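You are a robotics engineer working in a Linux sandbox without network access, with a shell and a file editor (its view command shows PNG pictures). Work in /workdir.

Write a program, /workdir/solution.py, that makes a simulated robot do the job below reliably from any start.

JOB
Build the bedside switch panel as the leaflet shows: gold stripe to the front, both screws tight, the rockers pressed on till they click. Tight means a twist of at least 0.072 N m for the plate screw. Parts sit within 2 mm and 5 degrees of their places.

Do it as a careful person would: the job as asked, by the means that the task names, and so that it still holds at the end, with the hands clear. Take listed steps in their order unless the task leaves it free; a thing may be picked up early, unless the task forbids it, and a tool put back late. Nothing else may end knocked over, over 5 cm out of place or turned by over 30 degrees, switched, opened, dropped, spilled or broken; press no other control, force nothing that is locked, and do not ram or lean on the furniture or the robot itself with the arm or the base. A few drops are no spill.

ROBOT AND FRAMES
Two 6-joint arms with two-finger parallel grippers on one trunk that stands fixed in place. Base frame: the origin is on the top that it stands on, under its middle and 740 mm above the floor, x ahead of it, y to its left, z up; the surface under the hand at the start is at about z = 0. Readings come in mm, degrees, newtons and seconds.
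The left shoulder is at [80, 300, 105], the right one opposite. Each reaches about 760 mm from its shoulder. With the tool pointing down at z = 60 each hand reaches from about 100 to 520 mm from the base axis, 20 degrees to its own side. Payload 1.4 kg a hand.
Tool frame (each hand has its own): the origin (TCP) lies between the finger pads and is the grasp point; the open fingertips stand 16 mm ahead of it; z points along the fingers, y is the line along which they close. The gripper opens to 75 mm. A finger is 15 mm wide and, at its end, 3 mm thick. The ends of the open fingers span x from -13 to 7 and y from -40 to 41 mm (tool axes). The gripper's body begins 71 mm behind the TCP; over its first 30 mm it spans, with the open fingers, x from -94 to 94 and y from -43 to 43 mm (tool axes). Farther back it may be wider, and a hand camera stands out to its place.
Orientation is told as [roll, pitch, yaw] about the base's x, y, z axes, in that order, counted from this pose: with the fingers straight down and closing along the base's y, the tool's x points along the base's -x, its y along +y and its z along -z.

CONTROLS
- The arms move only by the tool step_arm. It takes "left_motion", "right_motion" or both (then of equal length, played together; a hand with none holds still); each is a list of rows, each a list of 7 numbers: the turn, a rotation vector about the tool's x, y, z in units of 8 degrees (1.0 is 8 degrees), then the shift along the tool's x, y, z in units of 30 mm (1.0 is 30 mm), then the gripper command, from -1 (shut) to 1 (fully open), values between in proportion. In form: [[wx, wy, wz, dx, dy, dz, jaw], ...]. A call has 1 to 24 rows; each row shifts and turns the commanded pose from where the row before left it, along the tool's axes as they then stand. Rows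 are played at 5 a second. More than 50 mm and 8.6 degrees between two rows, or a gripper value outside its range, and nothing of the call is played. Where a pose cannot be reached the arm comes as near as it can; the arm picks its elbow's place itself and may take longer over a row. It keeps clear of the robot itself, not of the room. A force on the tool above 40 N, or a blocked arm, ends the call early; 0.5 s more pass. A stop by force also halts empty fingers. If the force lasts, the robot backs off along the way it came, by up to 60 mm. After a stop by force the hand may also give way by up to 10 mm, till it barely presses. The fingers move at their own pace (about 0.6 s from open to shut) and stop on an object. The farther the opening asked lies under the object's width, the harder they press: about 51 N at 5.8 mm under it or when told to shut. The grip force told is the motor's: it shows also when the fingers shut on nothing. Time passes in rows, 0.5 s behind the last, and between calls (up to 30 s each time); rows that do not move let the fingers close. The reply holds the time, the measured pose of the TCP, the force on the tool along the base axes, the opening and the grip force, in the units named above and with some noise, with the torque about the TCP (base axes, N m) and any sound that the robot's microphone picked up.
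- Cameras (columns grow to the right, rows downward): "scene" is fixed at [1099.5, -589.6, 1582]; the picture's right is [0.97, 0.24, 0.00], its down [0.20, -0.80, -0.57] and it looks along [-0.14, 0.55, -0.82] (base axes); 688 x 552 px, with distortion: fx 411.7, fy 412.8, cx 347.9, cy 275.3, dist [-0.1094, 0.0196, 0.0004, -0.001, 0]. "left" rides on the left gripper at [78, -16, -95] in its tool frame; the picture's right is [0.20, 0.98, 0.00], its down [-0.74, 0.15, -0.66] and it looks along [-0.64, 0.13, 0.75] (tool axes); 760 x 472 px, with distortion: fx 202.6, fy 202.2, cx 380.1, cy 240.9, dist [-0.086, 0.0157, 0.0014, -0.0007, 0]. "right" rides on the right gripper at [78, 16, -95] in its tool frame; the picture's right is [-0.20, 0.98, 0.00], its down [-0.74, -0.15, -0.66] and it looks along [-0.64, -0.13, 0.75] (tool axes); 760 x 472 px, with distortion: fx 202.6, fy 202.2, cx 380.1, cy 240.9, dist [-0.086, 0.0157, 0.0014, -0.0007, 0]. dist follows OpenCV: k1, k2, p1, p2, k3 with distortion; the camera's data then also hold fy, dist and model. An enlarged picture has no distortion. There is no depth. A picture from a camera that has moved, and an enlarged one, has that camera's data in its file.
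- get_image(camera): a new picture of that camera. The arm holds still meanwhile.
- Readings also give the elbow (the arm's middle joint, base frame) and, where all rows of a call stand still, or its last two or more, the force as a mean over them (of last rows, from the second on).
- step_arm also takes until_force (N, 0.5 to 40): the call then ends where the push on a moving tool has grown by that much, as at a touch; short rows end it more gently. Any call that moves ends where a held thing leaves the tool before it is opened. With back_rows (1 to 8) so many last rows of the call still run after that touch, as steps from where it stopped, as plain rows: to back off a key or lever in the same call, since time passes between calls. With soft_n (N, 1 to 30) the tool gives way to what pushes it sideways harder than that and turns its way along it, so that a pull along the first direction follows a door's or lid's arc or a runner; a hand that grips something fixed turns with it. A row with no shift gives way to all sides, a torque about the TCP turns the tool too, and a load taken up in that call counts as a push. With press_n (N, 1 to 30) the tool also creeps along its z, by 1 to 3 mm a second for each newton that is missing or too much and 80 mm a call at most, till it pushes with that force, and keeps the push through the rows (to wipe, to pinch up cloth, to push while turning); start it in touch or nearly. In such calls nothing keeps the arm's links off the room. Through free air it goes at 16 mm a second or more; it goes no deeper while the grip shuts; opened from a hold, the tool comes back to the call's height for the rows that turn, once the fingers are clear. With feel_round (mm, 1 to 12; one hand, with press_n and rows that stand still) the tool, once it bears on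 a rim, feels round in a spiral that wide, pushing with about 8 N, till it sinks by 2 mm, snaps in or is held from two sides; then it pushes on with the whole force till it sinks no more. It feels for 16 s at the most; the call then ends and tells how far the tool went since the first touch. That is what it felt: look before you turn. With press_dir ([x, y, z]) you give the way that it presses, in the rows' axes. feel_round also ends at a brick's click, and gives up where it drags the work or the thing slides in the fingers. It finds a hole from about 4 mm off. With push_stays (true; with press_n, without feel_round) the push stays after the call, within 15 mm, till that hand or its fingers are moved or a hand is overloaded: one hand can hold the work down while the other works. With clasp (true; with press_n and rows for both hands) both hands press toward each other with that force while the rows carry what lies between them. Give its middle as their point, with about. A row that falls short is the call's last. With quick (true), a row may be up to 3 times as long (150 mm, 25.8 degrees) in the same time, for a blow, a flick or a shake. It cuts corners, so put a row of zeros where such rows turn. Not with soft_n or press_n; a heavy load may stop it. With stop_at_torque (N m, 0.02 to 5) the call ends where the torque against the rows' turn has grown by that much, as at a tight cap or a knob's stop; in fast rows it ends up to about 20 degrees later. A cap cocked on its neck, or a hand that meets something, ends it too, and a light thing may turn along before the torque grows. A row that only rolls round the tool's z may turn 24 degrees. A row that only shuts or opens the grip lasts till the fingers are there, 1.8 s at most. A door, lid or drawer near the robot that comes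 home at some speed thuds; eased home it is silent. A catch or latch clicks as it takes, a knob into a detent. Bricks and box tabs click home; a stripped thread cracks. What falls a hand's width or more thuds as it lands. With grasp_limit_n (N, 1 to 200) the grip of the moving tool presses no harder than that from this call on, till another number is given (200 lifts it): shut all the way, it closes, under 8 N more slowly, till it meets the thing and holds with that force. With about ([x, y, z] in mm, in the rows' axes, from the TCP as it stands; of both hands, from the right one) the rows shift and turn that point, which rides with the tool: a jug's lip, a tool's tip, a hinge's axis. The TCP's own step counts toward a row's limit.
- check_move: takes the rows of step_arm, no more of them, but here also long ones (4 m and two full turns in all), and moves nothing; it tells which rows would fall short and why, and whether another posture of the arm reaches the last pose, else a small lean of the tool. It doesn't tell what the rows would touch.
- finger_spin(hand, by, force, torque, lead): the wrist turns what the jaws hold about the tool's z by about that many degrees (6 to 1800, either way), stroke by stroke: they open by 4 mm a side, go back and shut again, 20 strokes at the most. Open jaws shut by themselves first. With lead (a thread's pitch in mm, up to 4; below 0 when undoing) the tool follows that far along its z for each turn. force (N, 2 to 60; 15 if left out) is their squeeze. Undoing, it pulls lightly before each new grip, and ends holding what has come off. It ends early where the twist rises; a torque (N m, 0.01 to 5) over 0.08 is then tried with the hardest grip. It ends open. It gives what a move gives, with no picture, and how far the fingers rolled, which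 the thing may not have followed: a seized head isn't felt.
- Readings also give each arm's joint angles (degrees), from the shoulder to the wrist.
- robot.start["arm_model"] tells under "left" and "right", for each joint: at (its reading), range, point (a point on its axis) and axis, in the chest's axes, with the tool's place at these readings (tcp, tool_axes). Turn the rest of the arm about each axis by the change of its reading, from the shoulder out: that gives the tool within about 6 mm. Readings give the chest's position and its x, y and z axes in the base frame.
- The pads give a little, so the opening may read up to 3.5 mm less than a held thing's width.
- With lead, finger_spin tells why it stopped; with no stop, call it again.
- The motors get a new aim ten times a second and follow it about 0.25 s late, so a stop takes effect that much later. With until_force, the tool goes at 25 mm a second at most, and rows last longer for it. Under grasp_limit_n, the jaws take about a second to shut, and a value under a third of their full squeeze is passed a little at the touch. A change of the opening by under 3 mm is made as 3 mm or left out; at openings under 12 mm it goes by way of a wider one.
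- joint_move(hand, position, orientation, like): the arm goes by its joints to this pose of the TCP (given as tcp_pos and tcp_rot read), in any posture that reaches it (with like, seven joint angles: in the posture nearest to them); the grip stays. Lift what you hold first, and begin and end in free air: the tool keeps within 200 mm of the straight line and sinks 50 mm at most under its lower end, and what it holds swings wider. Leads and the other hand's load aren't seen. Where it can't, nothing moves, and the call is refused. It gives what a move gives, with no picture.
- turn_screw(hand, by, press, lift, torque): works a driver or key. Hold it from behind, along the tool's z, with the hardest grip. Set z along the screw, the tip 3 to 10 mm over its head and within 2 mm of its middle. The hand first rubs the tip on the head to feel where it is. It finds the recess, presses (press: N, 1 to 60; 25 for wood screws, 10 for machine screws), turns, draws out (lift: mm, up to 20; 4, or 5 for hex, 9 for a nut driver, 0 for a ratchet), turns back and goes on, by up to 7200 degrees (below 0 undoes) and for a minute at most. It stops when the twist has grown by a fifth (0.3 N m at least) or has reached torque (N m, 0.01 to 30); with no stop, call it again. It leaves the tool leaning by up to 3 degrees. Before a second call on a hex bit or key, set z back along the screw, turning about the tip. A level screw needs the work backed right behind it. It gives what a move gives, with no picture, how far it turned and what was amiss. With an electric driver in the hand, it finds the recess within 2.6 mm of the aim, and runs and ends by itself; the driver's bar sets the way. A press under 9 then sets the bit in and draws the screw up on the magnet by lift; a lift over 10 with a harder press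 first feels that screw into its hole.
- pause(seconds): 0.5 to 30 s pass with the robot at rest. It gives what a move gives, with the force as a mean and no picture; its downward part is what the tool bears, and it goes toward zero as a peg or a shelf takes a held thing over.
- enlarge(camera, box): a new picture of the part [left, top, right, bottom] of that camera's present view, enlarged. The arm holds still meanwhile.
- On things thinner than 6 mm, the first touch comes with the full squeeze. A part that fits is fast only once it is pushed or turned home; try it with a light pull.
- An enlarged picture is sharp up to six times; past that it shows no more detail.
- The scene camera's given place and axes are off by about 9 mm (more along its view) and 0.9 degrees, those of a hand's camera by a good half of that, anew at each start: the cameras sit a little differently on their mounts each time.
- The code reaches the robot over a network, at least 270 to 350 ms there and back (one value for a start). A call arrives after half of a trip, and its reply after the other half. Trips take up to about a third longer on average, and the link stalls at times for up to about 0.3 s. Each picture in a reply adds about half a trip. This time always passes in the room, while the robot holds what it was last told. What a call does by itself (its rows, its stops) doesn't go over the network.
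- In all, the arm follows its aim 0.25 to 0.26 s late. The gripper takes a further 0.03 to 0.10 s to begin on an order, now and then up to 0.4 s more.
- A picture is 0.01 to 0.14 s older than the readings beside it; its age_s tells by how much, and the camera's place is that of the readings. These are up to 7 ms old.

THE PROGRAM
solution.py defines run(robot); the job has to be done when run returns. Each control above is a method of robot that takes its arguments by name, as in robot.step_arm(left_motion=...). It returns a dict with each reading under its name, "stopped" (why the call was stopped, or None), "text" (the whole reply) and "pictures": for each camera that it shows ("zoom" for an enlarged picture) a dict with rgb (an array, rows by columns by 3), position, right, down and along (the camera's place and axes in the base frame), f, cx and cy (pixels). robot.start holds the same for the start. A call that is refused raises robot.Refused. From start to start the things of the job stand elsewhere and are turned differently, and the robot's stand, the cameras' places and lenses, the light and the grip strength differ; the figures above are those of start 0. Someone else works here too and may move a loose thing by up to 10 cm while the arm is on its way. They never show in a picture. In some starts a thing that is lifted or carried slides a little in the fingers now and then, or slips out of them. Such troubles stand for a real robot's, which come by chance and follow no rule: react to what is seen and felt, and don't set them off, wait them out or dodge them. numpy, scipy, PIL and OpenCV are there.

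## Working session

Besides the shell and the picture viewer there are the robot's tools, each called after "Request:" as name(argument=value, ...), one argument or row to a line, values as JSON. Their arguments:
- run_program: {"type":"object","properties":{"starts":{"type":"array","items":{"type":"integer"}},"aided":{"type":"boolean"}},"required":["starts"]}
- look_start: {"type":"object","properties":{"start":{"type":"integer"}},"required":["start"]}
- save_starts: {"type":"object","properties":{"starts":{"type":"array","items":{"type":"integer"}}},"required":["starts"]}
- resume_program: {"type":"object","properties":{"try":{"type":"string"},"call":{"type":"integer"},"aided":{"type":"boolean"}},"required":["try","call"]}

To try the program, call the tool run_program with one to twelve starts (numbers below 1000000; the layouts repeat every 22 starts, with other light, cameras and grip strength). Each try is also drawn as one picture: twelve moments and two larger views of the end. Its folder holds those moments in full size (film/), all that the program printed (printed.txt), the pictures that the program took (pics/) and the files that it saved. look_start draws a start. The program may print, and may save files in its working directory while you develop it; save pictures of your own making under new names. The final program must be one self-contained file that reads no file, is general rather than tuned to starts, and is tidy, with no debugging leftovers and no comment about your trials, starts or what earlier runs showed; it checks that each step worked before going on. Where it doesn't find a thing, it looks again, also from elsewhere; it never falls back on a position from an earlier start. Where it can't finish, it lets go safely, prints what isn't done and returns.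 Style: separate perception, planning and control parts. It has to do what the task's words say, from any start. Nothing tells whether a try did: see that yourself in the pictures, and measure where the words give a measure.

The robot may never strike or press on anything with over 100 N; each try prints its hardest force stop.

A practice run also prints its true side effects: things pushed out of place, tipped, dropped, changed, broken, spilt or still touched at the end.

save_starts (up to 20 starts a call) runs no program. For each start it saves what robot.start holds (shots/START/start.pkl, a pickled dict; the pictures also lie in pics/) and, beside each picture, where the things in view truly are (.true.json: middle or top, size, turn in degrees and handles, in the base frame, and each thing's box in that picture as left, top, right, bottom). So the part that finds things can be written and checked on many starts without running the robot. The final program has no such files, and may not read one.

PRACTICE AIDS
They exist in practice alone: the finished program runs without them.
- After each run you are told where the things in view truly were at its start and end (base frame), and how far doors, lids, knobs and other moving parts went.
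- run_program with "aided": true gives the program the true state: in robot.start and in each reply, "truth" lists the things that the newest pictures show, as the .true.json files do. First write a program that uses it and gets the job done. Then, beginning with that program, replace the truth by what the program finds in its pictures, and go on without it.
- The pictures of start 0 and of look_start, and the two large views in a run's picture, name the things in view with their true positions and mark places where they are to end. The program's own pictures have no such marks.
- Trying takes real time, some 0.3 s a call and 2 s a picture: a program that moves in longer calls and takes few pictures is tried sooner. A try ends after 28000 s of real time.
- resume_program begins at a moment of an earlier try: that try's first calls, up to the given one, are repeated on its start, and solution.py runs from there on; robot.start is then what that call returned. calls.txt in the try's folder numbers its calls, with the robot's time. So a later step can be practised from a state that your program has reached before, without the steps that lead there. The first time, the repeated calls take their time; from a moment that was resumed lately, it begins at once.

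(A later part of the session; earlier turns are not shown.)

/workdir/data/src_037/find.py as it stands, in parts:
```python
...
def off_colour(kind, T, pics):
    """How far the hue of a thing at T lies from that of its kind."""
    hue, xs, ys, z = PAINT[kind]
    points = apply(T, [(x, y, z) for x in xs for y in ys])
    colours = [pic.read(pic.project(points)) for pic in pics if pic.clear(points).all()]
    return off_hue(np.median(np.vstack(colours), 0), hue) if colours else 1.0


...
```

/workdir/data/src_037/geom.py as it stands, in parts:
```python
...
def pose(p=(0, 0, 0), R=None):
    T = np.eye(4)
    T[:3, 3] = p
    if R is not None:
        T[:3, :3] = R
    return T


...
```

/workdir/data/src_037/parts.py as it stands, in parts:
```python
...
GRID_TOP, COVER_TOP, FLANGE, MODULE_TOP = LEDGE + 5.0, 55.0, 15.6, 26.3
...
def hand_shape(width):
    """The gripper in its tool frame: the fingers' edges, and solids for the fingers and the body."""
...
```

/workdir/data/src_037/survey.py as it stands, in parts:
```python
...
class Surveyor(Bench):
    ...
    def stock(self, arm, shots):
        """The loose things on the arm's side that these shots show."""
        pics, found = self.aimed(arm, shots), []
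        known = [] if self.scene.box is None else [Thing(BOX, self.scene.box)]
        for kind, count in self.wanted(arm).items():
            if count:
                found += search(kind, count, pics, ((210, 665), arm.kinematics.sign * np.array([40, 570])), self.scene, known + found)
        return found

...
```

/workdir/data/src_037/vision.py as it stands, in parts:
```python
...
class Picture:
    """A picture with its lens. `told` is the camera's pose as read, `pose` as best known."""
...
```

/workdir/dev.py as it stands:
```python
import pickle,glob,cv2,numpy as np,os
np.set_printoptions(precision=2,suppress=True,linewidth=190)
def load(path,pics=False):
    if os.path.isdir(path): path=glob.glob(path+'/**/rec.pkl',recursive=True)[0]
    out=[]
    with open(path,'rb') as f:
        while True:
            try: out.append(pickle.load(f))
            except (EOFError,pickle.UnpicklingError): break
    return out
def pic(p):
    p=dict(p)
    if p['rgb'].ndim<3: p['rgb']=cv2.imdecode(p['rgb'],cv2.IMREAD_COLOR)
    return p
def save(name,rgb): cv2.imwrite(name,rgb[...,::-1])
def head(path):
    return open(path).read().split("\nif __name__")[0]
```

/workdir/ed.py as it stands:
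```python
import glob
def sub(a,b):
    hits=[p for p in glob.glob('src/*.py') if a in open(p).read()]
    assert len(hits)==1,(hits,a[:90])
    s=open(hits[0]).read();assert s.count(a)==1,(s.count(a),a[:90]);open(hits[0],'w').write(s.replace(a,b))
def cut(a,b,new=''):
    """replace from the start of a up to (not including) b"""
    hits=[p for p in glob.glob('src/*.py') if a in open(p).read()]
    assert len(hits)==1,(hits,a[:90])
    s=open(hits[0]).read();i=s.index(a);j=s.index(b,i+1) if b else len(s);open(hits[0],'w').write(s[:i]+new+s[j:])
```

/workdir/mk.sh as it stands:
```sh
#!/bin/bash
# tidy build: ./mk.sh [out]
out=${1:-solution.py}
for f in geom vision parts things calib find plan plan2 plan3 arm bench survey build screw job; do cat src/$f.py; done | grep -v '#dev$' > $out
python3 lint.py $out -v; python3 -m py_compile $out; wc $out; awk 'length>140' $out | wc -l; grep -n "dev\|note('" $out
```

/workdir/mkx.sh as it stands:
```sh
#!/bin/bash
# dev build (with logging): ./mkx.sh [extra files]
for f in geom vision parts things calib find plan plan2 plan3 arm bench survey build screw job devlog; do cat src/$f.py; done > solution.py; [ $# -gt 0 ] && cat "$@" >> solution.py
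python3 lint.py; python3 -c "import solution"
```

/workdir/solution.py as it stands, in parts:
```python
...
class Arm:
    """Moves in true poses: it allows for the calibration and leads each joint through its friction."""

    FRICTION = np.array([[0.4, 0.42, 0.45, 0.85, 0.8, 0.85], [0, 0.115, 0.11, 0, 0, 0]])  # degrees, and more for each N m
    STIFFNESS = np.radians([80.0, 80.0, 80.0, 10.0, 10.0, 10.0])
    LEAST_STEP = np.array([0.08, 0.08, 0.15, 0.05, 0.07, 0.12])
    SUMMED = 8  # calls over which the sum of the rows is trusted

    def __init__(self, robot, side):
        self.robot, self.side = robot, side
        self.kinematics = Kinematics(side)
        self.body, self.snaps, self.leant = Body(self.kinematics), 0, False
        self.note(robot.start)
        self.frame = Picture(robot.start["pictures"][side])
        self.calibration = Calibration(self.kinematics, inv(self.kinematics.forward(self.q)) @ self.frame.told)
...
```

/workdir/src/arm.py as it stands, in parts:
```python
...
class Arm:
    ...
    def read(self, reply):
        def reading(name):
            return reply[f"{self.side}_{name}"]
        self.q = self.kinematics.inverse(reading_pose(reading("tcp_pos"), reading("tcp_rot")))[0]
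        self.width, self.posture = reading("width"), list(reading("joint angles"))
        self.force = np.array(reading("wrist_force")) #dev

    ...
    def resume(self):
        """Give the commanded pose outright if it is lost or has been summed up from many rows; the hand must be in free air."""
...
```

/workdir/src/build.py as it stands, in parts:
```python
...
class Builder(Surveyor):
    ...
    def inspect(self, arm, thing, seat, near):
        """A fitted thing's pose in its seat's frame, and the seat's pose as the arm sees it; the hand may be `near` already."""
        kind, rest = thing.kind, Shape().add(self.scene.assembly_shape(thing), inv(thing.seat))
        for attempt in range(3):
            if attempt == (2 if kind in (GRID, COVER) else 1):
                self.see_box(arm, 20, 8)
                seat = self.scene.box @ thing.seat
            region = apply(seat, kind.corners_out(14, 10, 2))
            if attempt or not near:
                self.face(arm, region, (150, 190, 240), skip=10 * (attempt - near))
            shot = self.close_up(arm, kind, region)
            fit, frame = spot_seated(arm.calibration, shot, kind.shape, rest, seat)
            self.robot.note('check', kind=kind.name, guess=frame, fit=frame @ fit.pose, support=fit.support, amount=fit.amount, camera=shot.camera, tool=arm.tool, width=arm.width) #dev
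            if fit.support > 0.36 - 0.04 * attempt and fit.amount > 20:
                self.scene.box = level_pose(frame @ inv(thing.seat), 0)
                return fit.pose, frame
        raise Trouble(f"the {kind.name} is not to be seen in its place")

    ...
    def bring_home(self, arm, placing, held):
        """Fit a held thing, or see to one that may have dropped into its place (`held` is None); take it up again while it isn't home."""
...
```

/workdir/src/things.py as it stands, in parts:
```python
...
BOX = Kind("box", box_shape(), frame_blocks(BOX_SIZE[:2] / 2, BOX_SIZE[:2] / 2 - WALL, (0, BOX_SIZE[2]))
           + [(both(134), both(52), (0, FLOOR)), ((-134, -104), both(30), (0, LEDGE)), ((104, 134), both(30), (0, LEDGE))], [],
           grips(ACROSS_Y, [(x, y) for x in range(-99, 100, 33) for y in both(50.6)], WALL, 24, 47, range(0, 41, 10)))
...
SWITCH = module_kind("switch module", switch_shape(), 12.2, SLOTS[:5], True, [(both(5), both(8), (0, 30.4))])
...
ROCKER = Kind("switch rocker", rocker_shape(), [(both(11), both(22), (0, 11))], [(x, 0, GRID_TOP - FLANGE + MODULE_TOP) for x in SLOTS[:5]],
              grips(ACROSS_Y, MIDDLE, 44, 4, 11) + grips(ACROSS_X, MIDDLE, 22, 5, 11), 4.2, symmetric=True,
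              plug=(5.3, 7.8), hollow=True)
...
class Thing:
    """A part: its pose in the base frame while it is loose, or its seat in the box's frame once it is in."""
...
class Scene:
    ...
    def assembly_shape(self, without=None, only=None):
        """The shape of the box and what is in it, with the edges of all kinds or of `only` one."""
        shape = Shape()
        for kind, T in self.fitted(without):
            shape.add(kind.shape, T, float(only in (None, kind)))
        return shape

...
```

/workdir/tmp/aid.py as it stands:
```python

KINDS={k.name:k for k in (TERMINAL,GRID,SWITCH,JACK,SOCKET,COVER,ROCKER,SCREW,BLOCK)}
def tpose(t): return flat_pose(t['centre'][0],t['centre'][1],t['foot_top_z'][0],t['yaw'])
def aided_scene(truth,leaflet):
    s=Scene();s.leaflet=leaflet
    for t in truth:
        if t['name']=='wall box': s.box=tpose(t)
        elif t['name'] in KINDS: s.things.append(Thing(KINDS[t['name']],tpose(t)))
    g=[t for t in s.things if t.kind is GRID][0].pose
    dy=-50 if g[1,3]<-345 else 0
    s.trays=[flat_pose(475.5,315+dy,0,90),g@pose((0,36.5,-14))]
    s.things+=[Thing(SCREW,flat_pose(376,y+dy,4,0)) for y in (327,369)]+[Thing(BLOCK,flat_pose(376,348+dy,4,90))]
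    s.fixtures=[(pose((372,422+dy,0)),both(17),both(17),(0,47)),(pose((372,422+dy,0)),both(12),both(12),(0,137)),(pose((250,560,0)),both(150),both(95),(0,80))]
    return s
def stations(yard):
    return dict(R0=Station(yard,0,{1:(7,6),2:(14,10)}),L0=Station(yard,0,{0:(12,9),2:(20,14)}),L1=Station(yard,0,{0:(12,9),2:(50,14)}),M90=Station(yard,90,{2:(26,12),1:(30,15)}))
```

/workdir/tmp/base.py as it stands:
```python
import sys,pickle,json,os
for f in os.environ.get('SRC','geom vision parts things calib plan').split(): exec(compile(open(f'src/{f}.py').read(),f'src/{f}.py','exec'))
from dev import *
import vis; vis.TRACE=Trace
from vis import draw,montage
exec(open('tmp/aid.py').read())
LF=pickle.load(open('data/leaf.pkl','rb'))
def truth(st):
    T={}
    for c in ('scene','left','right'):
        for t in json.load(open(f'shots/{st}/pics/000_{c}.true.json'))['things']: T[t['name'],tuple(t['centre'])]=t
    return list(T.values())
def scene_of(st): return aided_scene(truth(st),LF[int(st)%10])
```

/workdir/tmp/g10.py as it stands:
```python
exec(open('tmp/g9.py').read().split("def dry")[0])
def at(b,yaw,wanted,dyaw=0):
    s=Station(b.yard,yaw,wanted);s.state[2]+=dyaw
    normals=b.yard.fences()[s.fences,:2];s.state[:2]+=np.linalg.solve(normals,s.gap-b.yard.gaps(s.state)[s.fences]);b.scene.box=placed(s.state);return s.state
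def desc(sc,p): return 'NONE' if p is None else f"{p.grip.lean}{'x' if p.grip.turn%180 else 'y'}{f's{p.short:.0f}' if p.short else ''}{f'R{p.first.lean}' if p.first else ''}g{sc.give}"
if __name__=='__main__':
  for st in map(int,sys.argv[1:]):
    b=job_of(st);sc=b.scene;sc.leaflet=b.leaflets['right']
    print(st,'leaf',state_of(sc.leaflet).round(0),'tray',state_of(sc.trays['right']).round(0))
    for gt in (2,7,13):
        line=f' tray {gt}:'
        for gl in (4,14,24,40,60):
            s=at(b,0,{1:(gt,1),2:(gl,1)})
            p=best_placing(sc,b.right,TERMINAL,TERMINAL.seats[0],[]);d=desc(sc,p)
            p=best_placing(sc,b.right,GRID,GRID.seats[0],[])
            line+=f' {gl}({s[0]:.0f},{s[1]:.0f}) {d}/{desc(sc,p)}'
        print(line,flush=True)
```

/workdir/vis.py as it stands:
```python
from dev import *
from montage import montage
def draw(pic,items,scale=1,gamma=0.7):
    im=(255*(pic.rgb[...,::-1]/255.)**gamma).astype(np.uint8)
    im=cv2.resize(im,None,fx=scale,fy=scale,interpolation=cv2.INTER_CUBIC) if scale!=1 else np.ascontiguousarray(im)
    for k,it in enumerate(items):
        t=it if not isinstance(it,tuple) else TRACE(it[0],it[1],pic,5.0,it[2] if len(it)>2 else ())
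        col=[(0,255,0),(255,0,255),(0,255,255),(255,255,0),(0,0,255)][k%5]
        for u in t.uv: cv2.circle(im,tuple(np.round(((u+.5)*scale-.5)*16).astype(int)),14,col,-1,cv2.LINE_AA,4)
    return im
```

```bash
cd /workdir; cat > tmp/e40.py <<'E'
from ed import *
sub("""        known = [] if self.scene.box is None else [Thing(BOX, self.scene.box)]
""","""        known = [] if self.scene.box is None else [Thing(BOX, self.scene.box)]
        for pic, box in itertools.product(pics, known):
            pic.hidden_by.append((self.scene.assembly_shape(), box.pose))
""")
E
./py tmp/e40.py; ./mk.sh tmp/final.py; ./mkx.sh; (./py tmp/mock.py 12 3 0.12 > tmp/o1.txt 2>&1 &) ; ./py tmp/mock.py 16 4 0.15 2>&1 | tail -40 | cut -c1-200; sleep 10; cat tmp/o1.txt | cut -c1-300; cat tmp/replay.py
```

```text
unused local missing renew
unused local gone vacate
unused local joints slopes
unused local head spot_held_screw
unused local ys off_colour
unused local z off_colour
unused local points off_colour
unused local score scan
unused local raised free_ways
unused local i free_ways
unused local x __init__
unused local y __init__
unused local along __init__
unused local mark drive
unused local attempt travel
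unused local back bear
unused local forth bear
unused local attempt pick
unused local attempt lower_screw
unused local attempt put_leaflet_back
used once: []
  2771  17787 141558 tmp/final.py
1
used once: ['__getattr__', '_os', 'checkpoint', 'persistent_id', 'persistent_load', 'restore']
45 terminal block: the box is not where it was
te105 117 grid frame: the box is not where it was
gr162 sw254 sw296 324 switch module: the box is not where it was
352 switch module: the box is not where it was
sw400 429 switch module: the box is not where it was
471 switch module: the box is not where it was
sw515 sw537 555 telephone jack module: the box is not where it was
te599 so623 co693 sc883 958 the screw is not in the hand
958 screw: the screw is not in the hand
1109 screw: the cover is not where it was
sc1170 sw1199 sw1228 sw1257 sw1291 sw1320 
left 0 calls 1324 rows 7911 {'box': 46, 'slide': 2, 'find': 24, 'stock': 12, 'drag': 7, 'choice': 22, 'sight': 40, 'land': 95, 'held': 76, 'seat': 73, 'misgrip': 10, 'insert': 17, 'check': 40, 'facing
te72 84 grid frame: the box is not where it was
gr124 sw194 213 switch module: the switch module is not where it was
217 switch module: the left arm was blocked
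241 switch module: the box is not where it was
272 switch module: the box is not where it was
sw316 sw365 sw389 sw423 te454 so478 513 cover plate: the right arm was blocked
co578 sc744 785 screw: the right arm was blocked
846 the cover is not where it was
sc987 sw1016 sw1042 1059 switch rocker: the box is not where it was
sw1110 sw1136 sw1162 
left 0 calls 1166 rows 7068 {'box': 31, 'slide': 3, 'find': 18, 'stock': 9, 'drag': 7, 'choice': 20, 'sight': 32, 'land': 77, 'held': 64, 'seat': 60, 'insert': 17, 'check': 33, 'facing': 4, 'press': 6, 'misgrip': 7, 'spin': 2, 'screwpick': 2, 'stroke': 30, 'push': 6} 75s
"""replay recorded replies through solution.py: replay.py RUN [solution]"""
import sys,resource,time,faulthandler
faulthandler.enable()
from dev import *
L=[x for x in load('runs/'+sys.argv[1]) if not x[1].startswith('note:')]
src=open(sys.argv[2] if len(sys.argv)>2 else 'runs/'+sys.argv[1]+'/solution.py').read()
exec(compile(src,'sol','exec'))
def un(d):
    d=dict(d)
    if d.get('pictures'): d['pictures']={c:pic(p) for c,p in d['pictures'].items()}
    return d
class End(BaseException): pass
class R:
    class Refused(Exception): pass
    def __init__(s): s.start=un(L[0][3]);s.n=0;s.t=time.process_time()
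    def note(s,*a,**k): pass
    def __getattr__(s,name):
        def call(**kw):
            s.n+=1;t=time.process_time()
            if t-s.t>2: print(s.n,name,f'{t-s.t:.1f}s',resource.getrusage(0).ru_maxrss//1024,'MB',flush=True)
            if s.n>=len(L) or L[s.n][1]!=name or s.n>int(os.environ.get('UPTO',9999)): raise End(s.n)
            s._last=un(L[s.n][3]);s.t=time.process_time();return s._last
        return call
r=R();print('base',resource.getrusage(0).ru_maxrss//1024,'MB')
job=Job(r)
try: job.work()
except End as e: print('end',e,resource.getrusage(0).ru_maxrss//1024,'MB')
```

```bash
cd /workdir; sed 's/^def search.*/def search(kind,count,*a):\n    T=[Thing(kind,t.pose) for t in b.scene.loose(kind) if t.pose is not None][:count]\n    if b.underway and b.underway.thing.kind is kind and len(T)==count: print("LOSE",kind.name);T=[t for t in T if t.pose is not b.underway.thing.pose]\n    return T/' tmp/mock.py > tmp/mock2.py; (./py tmp/mock2.py 12 3 0.15 > tmp/o1.txt 2>&1 &) ; sed 's/SUMMED = 8 /SUMMED = 9999 /' solution.py > tmp/sol_ns.py; sed -i 's/    def note(s,\*a,\*\*k): pass/    def note(s,what,\/,**k):\n        if what=="stock": print(s.n,[(n[:3],*np.round(T[:2,3]).astype(int).tolist()) for n,T in k["things"]])/' tmp/replay.py; UPTO=34 ./py tmp/replay.py 037_start91 tmp/sol_ns.py | cut -c1-420; ./py tmp/a1.py 037_start91 0 34 | grep stock | cut -c1-420; sleep 45; cut -c1-200 tmp/o1.txt
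```

```text
base 185 MB
12 [('swi', 585, 491), ('swi', 562, 210), ('swi', 562, 419), ('swi', 562, 367), ('swi', 561, 313), ('tel', 397, 207), ('soc', 397, 270), ('scr', 370, 421), ('scr', 373, 351), ('swi', 465, 220), ('swi', 485, 367), ('swi', 471, 305), ('swi', 485, 262), ('swi', 485, 420)]
13 step_arm 15.1s 331 MB
25 [('gri', 504, -303), ('cov', 392, -305), ('ter', 569, -302)]
26 step_arm 9.9s 331 MB
27 step_arm 11.0s 331 MB
end 27 331 MB
12 stock swm(585,491,-63) swm(562,210,-89) swm(562,419,-90) swm(562,367,-90) swm(561,313,-92) ten(397,207,-91) som(397,270,90) sci(370,421,89) scl(373,351,-90) swr(465,220,71) swr(485,367,-90) swr(471,305,-84) swr(485,262,90) swr(485,420,-90)
25 stock gra(504,-303,91) col(392,-305,91) tel(569,-302,-89)
```

```bash
cd /workdir; sleep 40; cut -c1-200 tmp/o1.txt; pgrep -f mock2
```

```text
14604
```

```bash
cd /workdir; while pgrep -f mock2.py >/dev/null; do sleep 3; done; cut -c1-200 tmp/o1.txt
```

```text
te77 gr101 sw177 sw214 218 switch module: the switch module is not where it was
sw281 sw304 sw338 te368 385 socket module: the box is not where it was
LOSE socket module
413 socket module: the left arm was blocked
so449 452 cover plate: the left arm was blocked
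co557 637 screw: the cover is not where it was
sc782 838 screw: the screws' block is not where it was
sc1011 sw1055 sw1085 1095 switch rocker: the box is not where it was
LOSE switch rocker
sw1153 1176 switch rocker: the box is not where it was
LOSE switch rocker
sw1233 sw1259 
left 0 calls 1284 rows 8302 {'box': 28, 'slide': 4, 'find': 32, 'stock': 20, 'drag': 8, 'choice': 16, 'sight': 34, 'land': 70, 'held': 54, 'seat': 57, 'insert': 14, 'check': 40, 'facing': 3, 'misgrip'
```

```bash
cd /workdir; cat > tmp/j9.py <<'E'
import sys,os,glob
os.environ['SRC']='geom vision parts things calib find'
exec(open('tmp/base.py').read())
for run in sorted(glob.glob('runs/037_start*'))+sorted(glob.glob('runs/036_start*')):
    L=load(run);P={x[0]:x for x in L if x[3].get('pictures')};s=[]
    for n,name,kw,r,_ in L:
        if name=='note:check' and kw['kind']=='switch rocker':
            p=Picture(pic(list(P[n][3]['pictures'].values())[0]));p.pose=kw['camera'];p.hidden_by=[(hand_shape(max(kw['width'],0)),kw['tool'])]
            s.append(f"{off_colour(SWITCH,kw['guess']@pose(-MODULE_TOP*Z),[p]):.2f}/{kw['support']:.2f}")
    print(run[5:],' '.join(s))
E
./py tmp/j9.py
```

```text
037_start100 0.50/0.72 0.50/0.74 0.48/0.76 0.49/0.76 0.48/0.64
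037_start101 0.48/0.71 0.47/0.75 0.48/0.76 0.46/0.73 0.47/0.76
037_start108 0.52/0.74 0.49/0.77 0.50/0.75 0.50/0.77
037_start88 0.52/0.77 0.50/0.80 0.50/0.79 0.50/0.78 0.49/0.76
037_start89 0.50/0.76 0.48/0.77 0.46/0.67 0.46/0.74 0.48/0.74
037_start90 0.54/0.67 0.53/0.72 0.52/0.77 0.53/0.71 0.52/0.75
037_start91 0.54/0.37 0.08/0.25 0.13/0.78 0.08/0.41
037_start92 0.54/0.78 0.51/0.73 0.50/0.75 0.50/0.71 0.49/0.75
037_start93 
037_start96 0.50/0.70 0.49/0.78 0.48/0.78 0.48/0.76 0.48/0.75
037_start97 0.52/0.76 0.49/0.76 0.50/0.73 0.49/0.74 0.49/0.73
037_start99 0.57/0.38 0.39/0.26 0.54/0.51 1.00/0.33 0.58/0.52 0.55/0.72 0.51/0.77 0.51/0.76 0.50/0.75
036_start72 0.57/0.75 0.54/0.72 0.54/0.69 0.53/0.70 0.53/0.69
036_start73 0.53/0.68 0.54/0.68 0.53/0.72 0.53/0.75 0.53/0.76
036_start74 
036_start77 
036_start78 
036_start79 0.60/0.67 0.57/0.76 0.57/0.76 0.55/0.69 0.56/0.71
036_start80 0.53/0.71 0.50/0.78 0.48/0.69 0.49/0.75 0.49/0.77
036_start81 0.53/0.73 0.53/0.75 0.51/0.75 0.51/0.71 0.52/0.70
036_start82 0.48/0.74 0.48/0.74 0.47/0.69 0.45/0.75 0.46/0.73
036_start84 0.53/0.75 0.52/0.74 0.52/0.77 0.51/0.74 0.51/0.74
036_start86 
036_start87 0.48/0.66 0.47/0.67 0.47/0.70 0.47/0.68 0.47/0.68
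```

```bash
cd /workdir; cat > tmp/e41.py <<'E'
from ed import *
sub("""            if fit.support > 0.36 - 0.04 * attempt and fit.amount > 20:
""","""            bare = kind is ROCKER and off_colour(SWITCH, frame @ pose(-MODULE_TOP * Z), shot.pictures) < 0.3
            if fit.support > 0.36 - 0.04 * attempt and fit.amount > 20 and not bare:
""")
E
./py tmp/e41.py; ./mkx.sh; sed -n '/    def insert/,/    def press/p;/    def inspect/,$p' src/build.py | grep -v '#dev$'; timeout 200 ./py tmp/mock.py 19 5 0.0 2>&1 | tail -3 | cut -c1-300; cp -r src data/src_038
```

```text
used once: ['__getattr__', '_os', 'checkpoint', 'persistent_id', 'persistent_load', 'restore']
    def insert(self, arm, placing, held):
        """Lower a held thing into its seat, one corner first; returns the box's pose as the arm sees it."""
        thing, kind, seat, box = placing.thing, placing.thing.kind, placing.seat, self.scene.box

        def over(height, side=np.zeros(3)):
            return shifted(box @ seat @ kind.dipped(side @ seat[:3, :3]) @ inv(held), height * Z)

        def offset():
            return apply(inv(box), (arm.tool @ held)[:3, 3]) - seat[:3, 3]

        first, presses = np.array([-1.0, 1.0, 0]) * (kind.plug is not None), 0
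        arm.travel(arm.over(over(kind.entry, first), 18), self.scene.obstacles(thing))
        box, held = self.aim_at(arm, thing, held, seat, box, 6)
        for attempt in range(8):
            side = first * (1, (-1) ** (attempt // 2), 0)
            arm.land(over(kind.entry + 4, side), arm.over(over(kind.entry + 4, side), 10), held[:3, 3], (1.5, 2.0))
            box, held = self.aim_at(arm, thing, held, seat, box, 1.5)
            short, point = Handling(self.scene, arm, thing).short(seat @ inv(held), arm.width), held[:3, 3]
            arm.glide(over(kind.entry - 2, side), 4)
            if side.any():
                arm.bear([-2 * Z, -3 * Z, -Z], point)
                for strength in (1, 1.45, 1.9):
                    way = strength * box[:3, :3] @ (side * ((-1.6, -2.0, 0) if kind.hollow else (2.5, 3.2, 0)))
                    arm.bear([0.6 * way - 2 * Z, way - 2 * Z, way - 2 * Z, way - 4 * Z, 0.6 * way - 4 * Z, 0.2 * way - 3 * Z], point)
                    if not kind.hollow or offset() @ side < 1 or offset()[2] < 2.6:
                        break
            arm.glide(over(short - 1), 3, (-2 * Z, point))
            if kind is not ROCKER or offset()[2] > 2.1:
                if offset()[2] > short + 1.5:
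                    arm.bear([-4 * Z, -6 * Z, -6 * Z, -3 * Z], point)
                arm.bear([-Z, 0 * Z], point)
            if kind is ROCKER and (np.abs(offset()) < self.ON_BUTTON).all():
                self.press(arm, point, self.PRESSES, placing.snaps)
                presses += 1
            if kind is ROCKER:
                if arm.snaps > placing.snaps or presses == 3:
                    return box
            elif offset()[2] < max(short + 2.5, kind.entry - min(4.5, 0.6 * kind.entry)):
                return box
        raise Trouble(f"the {kind.name} does not go in")

    def press(self, arm, point, forces, snaps):
    def inspect(self, arm, thing, seat, near):
        """A fitted thing's pose in its seat's frame, and the seat's pose as the arm sees it; the hand may be `near` already."""
        kind, rest = thing.kind, Shape().add(self.scene.assembly_shape(thing), inv(thing.seat))
        for attempt in range(3):
            if attempt == (2 if kind in (GRID, COVER) else 1):
                self.see_box(arm, 20, 8)
                seat = self.scene.box @ thing.seat
            region = apply(seat, kind.corners_out(14, 10, 2))
            if attempt or not near:
                self.face(arm, region, (150, 190, 240), skip=10 * (attempt - near))
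            shot = self.close_up(arm, kind, region)
            fit, frame = spot_seated(arm.calibration, shot, kind.shape, rest, seat)
            bare = kind is ROCKER and off_colour(SWITCH, frame @ pose(-MODULE_TOP * Z), shot.pictures) < 0.3
            if fit.support > 0.36 - 0.04 * attempt and fit.amount > 20 and not bare:
                self.scene.box = level_pose(frame @ inv(thing.seat), 0)
                return fit.pose, frame
        raise Trouble(f"the {kind.name} is not to be seen in its place")

    def settled(self, arm, placing, seat, near):
        """Whether a thing that was let go is home, if need be after a press; if not, it counts as loose again."""
        thing = placing.thing
        thing.seat = placing.seat
        for attempt in range(3):
            seen, seat = self.inspect(arm, thing, seat, near or attempt > 0)
            if arm.snaps > placing.snaps if thing.kind is ROCKER else seen[2, 3] < 1.8 + 0.3 * attempt:
                return True
            if thing.kind in (GRID, COVER) or attempt == 2:
                break
            self.poke(arm, placing, seat @ seen)
        thing.pose, thing.seat = level_pose(seat @ seen, (seat @ seen)[2, 3]), None
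        return False

    def fetch(self, arm, kind, seat):
        """Choose a thing of this kind and take it up as its seat needs; returns the placing and the thing's pose in the hand."""
        for thing in self.scene.loose(kind):
            if not thing.front_known:
                thing.pose, thing.front_known = self.turned_right(arm, kind, thing.pose), True
        placing = best_placing(self.scene, arm, kind, seat, self.failed)
        if placing is None:
            raise Trouble(f"no {kind.name} is found within reach")
        if placing.first:
            self.set_down(arm, placing.thing, self.pick(arm, placing.thing, placing.first), placing.staging)
        return placing, self.pick(arm, placing.thing, placing.grip)

    def bring_home(self, arm, placing, held):
        """Fit a held thing, or see to one that may have dropped into its place (`held` is None); take it up again while it isn't home."""
        box = self.scene.box
        for attempt in range(3):
            if attempt:
                held = self.pick(arm, placing.thing, placing.grip)
            if held is not None:
                self.underway, placing.snaps = placing, arm.snaps
                box = self.insert(arm, placing, held)
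                arm.release(placing.grip.width + (4 if placing.short else 8))
            if self.settled(arm, placing, box @ placing.seat, held is not None):
                self.failed, self.underway = [], None
                return
        raise Trouble(f"the {placing.thing.kind.name} does not go home")

    def fit_part(self, arm, kind, seat):
        placing, held = self.fetch(arm, kind, seat)
        self.failed.append(placing.grip)
        self.bring_home(arm, placing, held)
te57 gr82 sw149 sw186 sw220 sw258 sw283 te309 so333 co401 sc555 sc736 sw765 sw794 sw820 sw846 sw872 
left 0 calls 896 rows 5693 {'box': 15, 'slide': 5, 'find': 10, 'stock': 5, 'drag': 5, 'choice': 15, 'sight': 22, 'land': 57, 'held': 55, 'seat': 46, 'insert': 17, 'check': 27, 'facing': 3, 'spin': 2, 'screwpick': 2, 'stroke': 30, 'push': 5, 'press': 5} 102s
```

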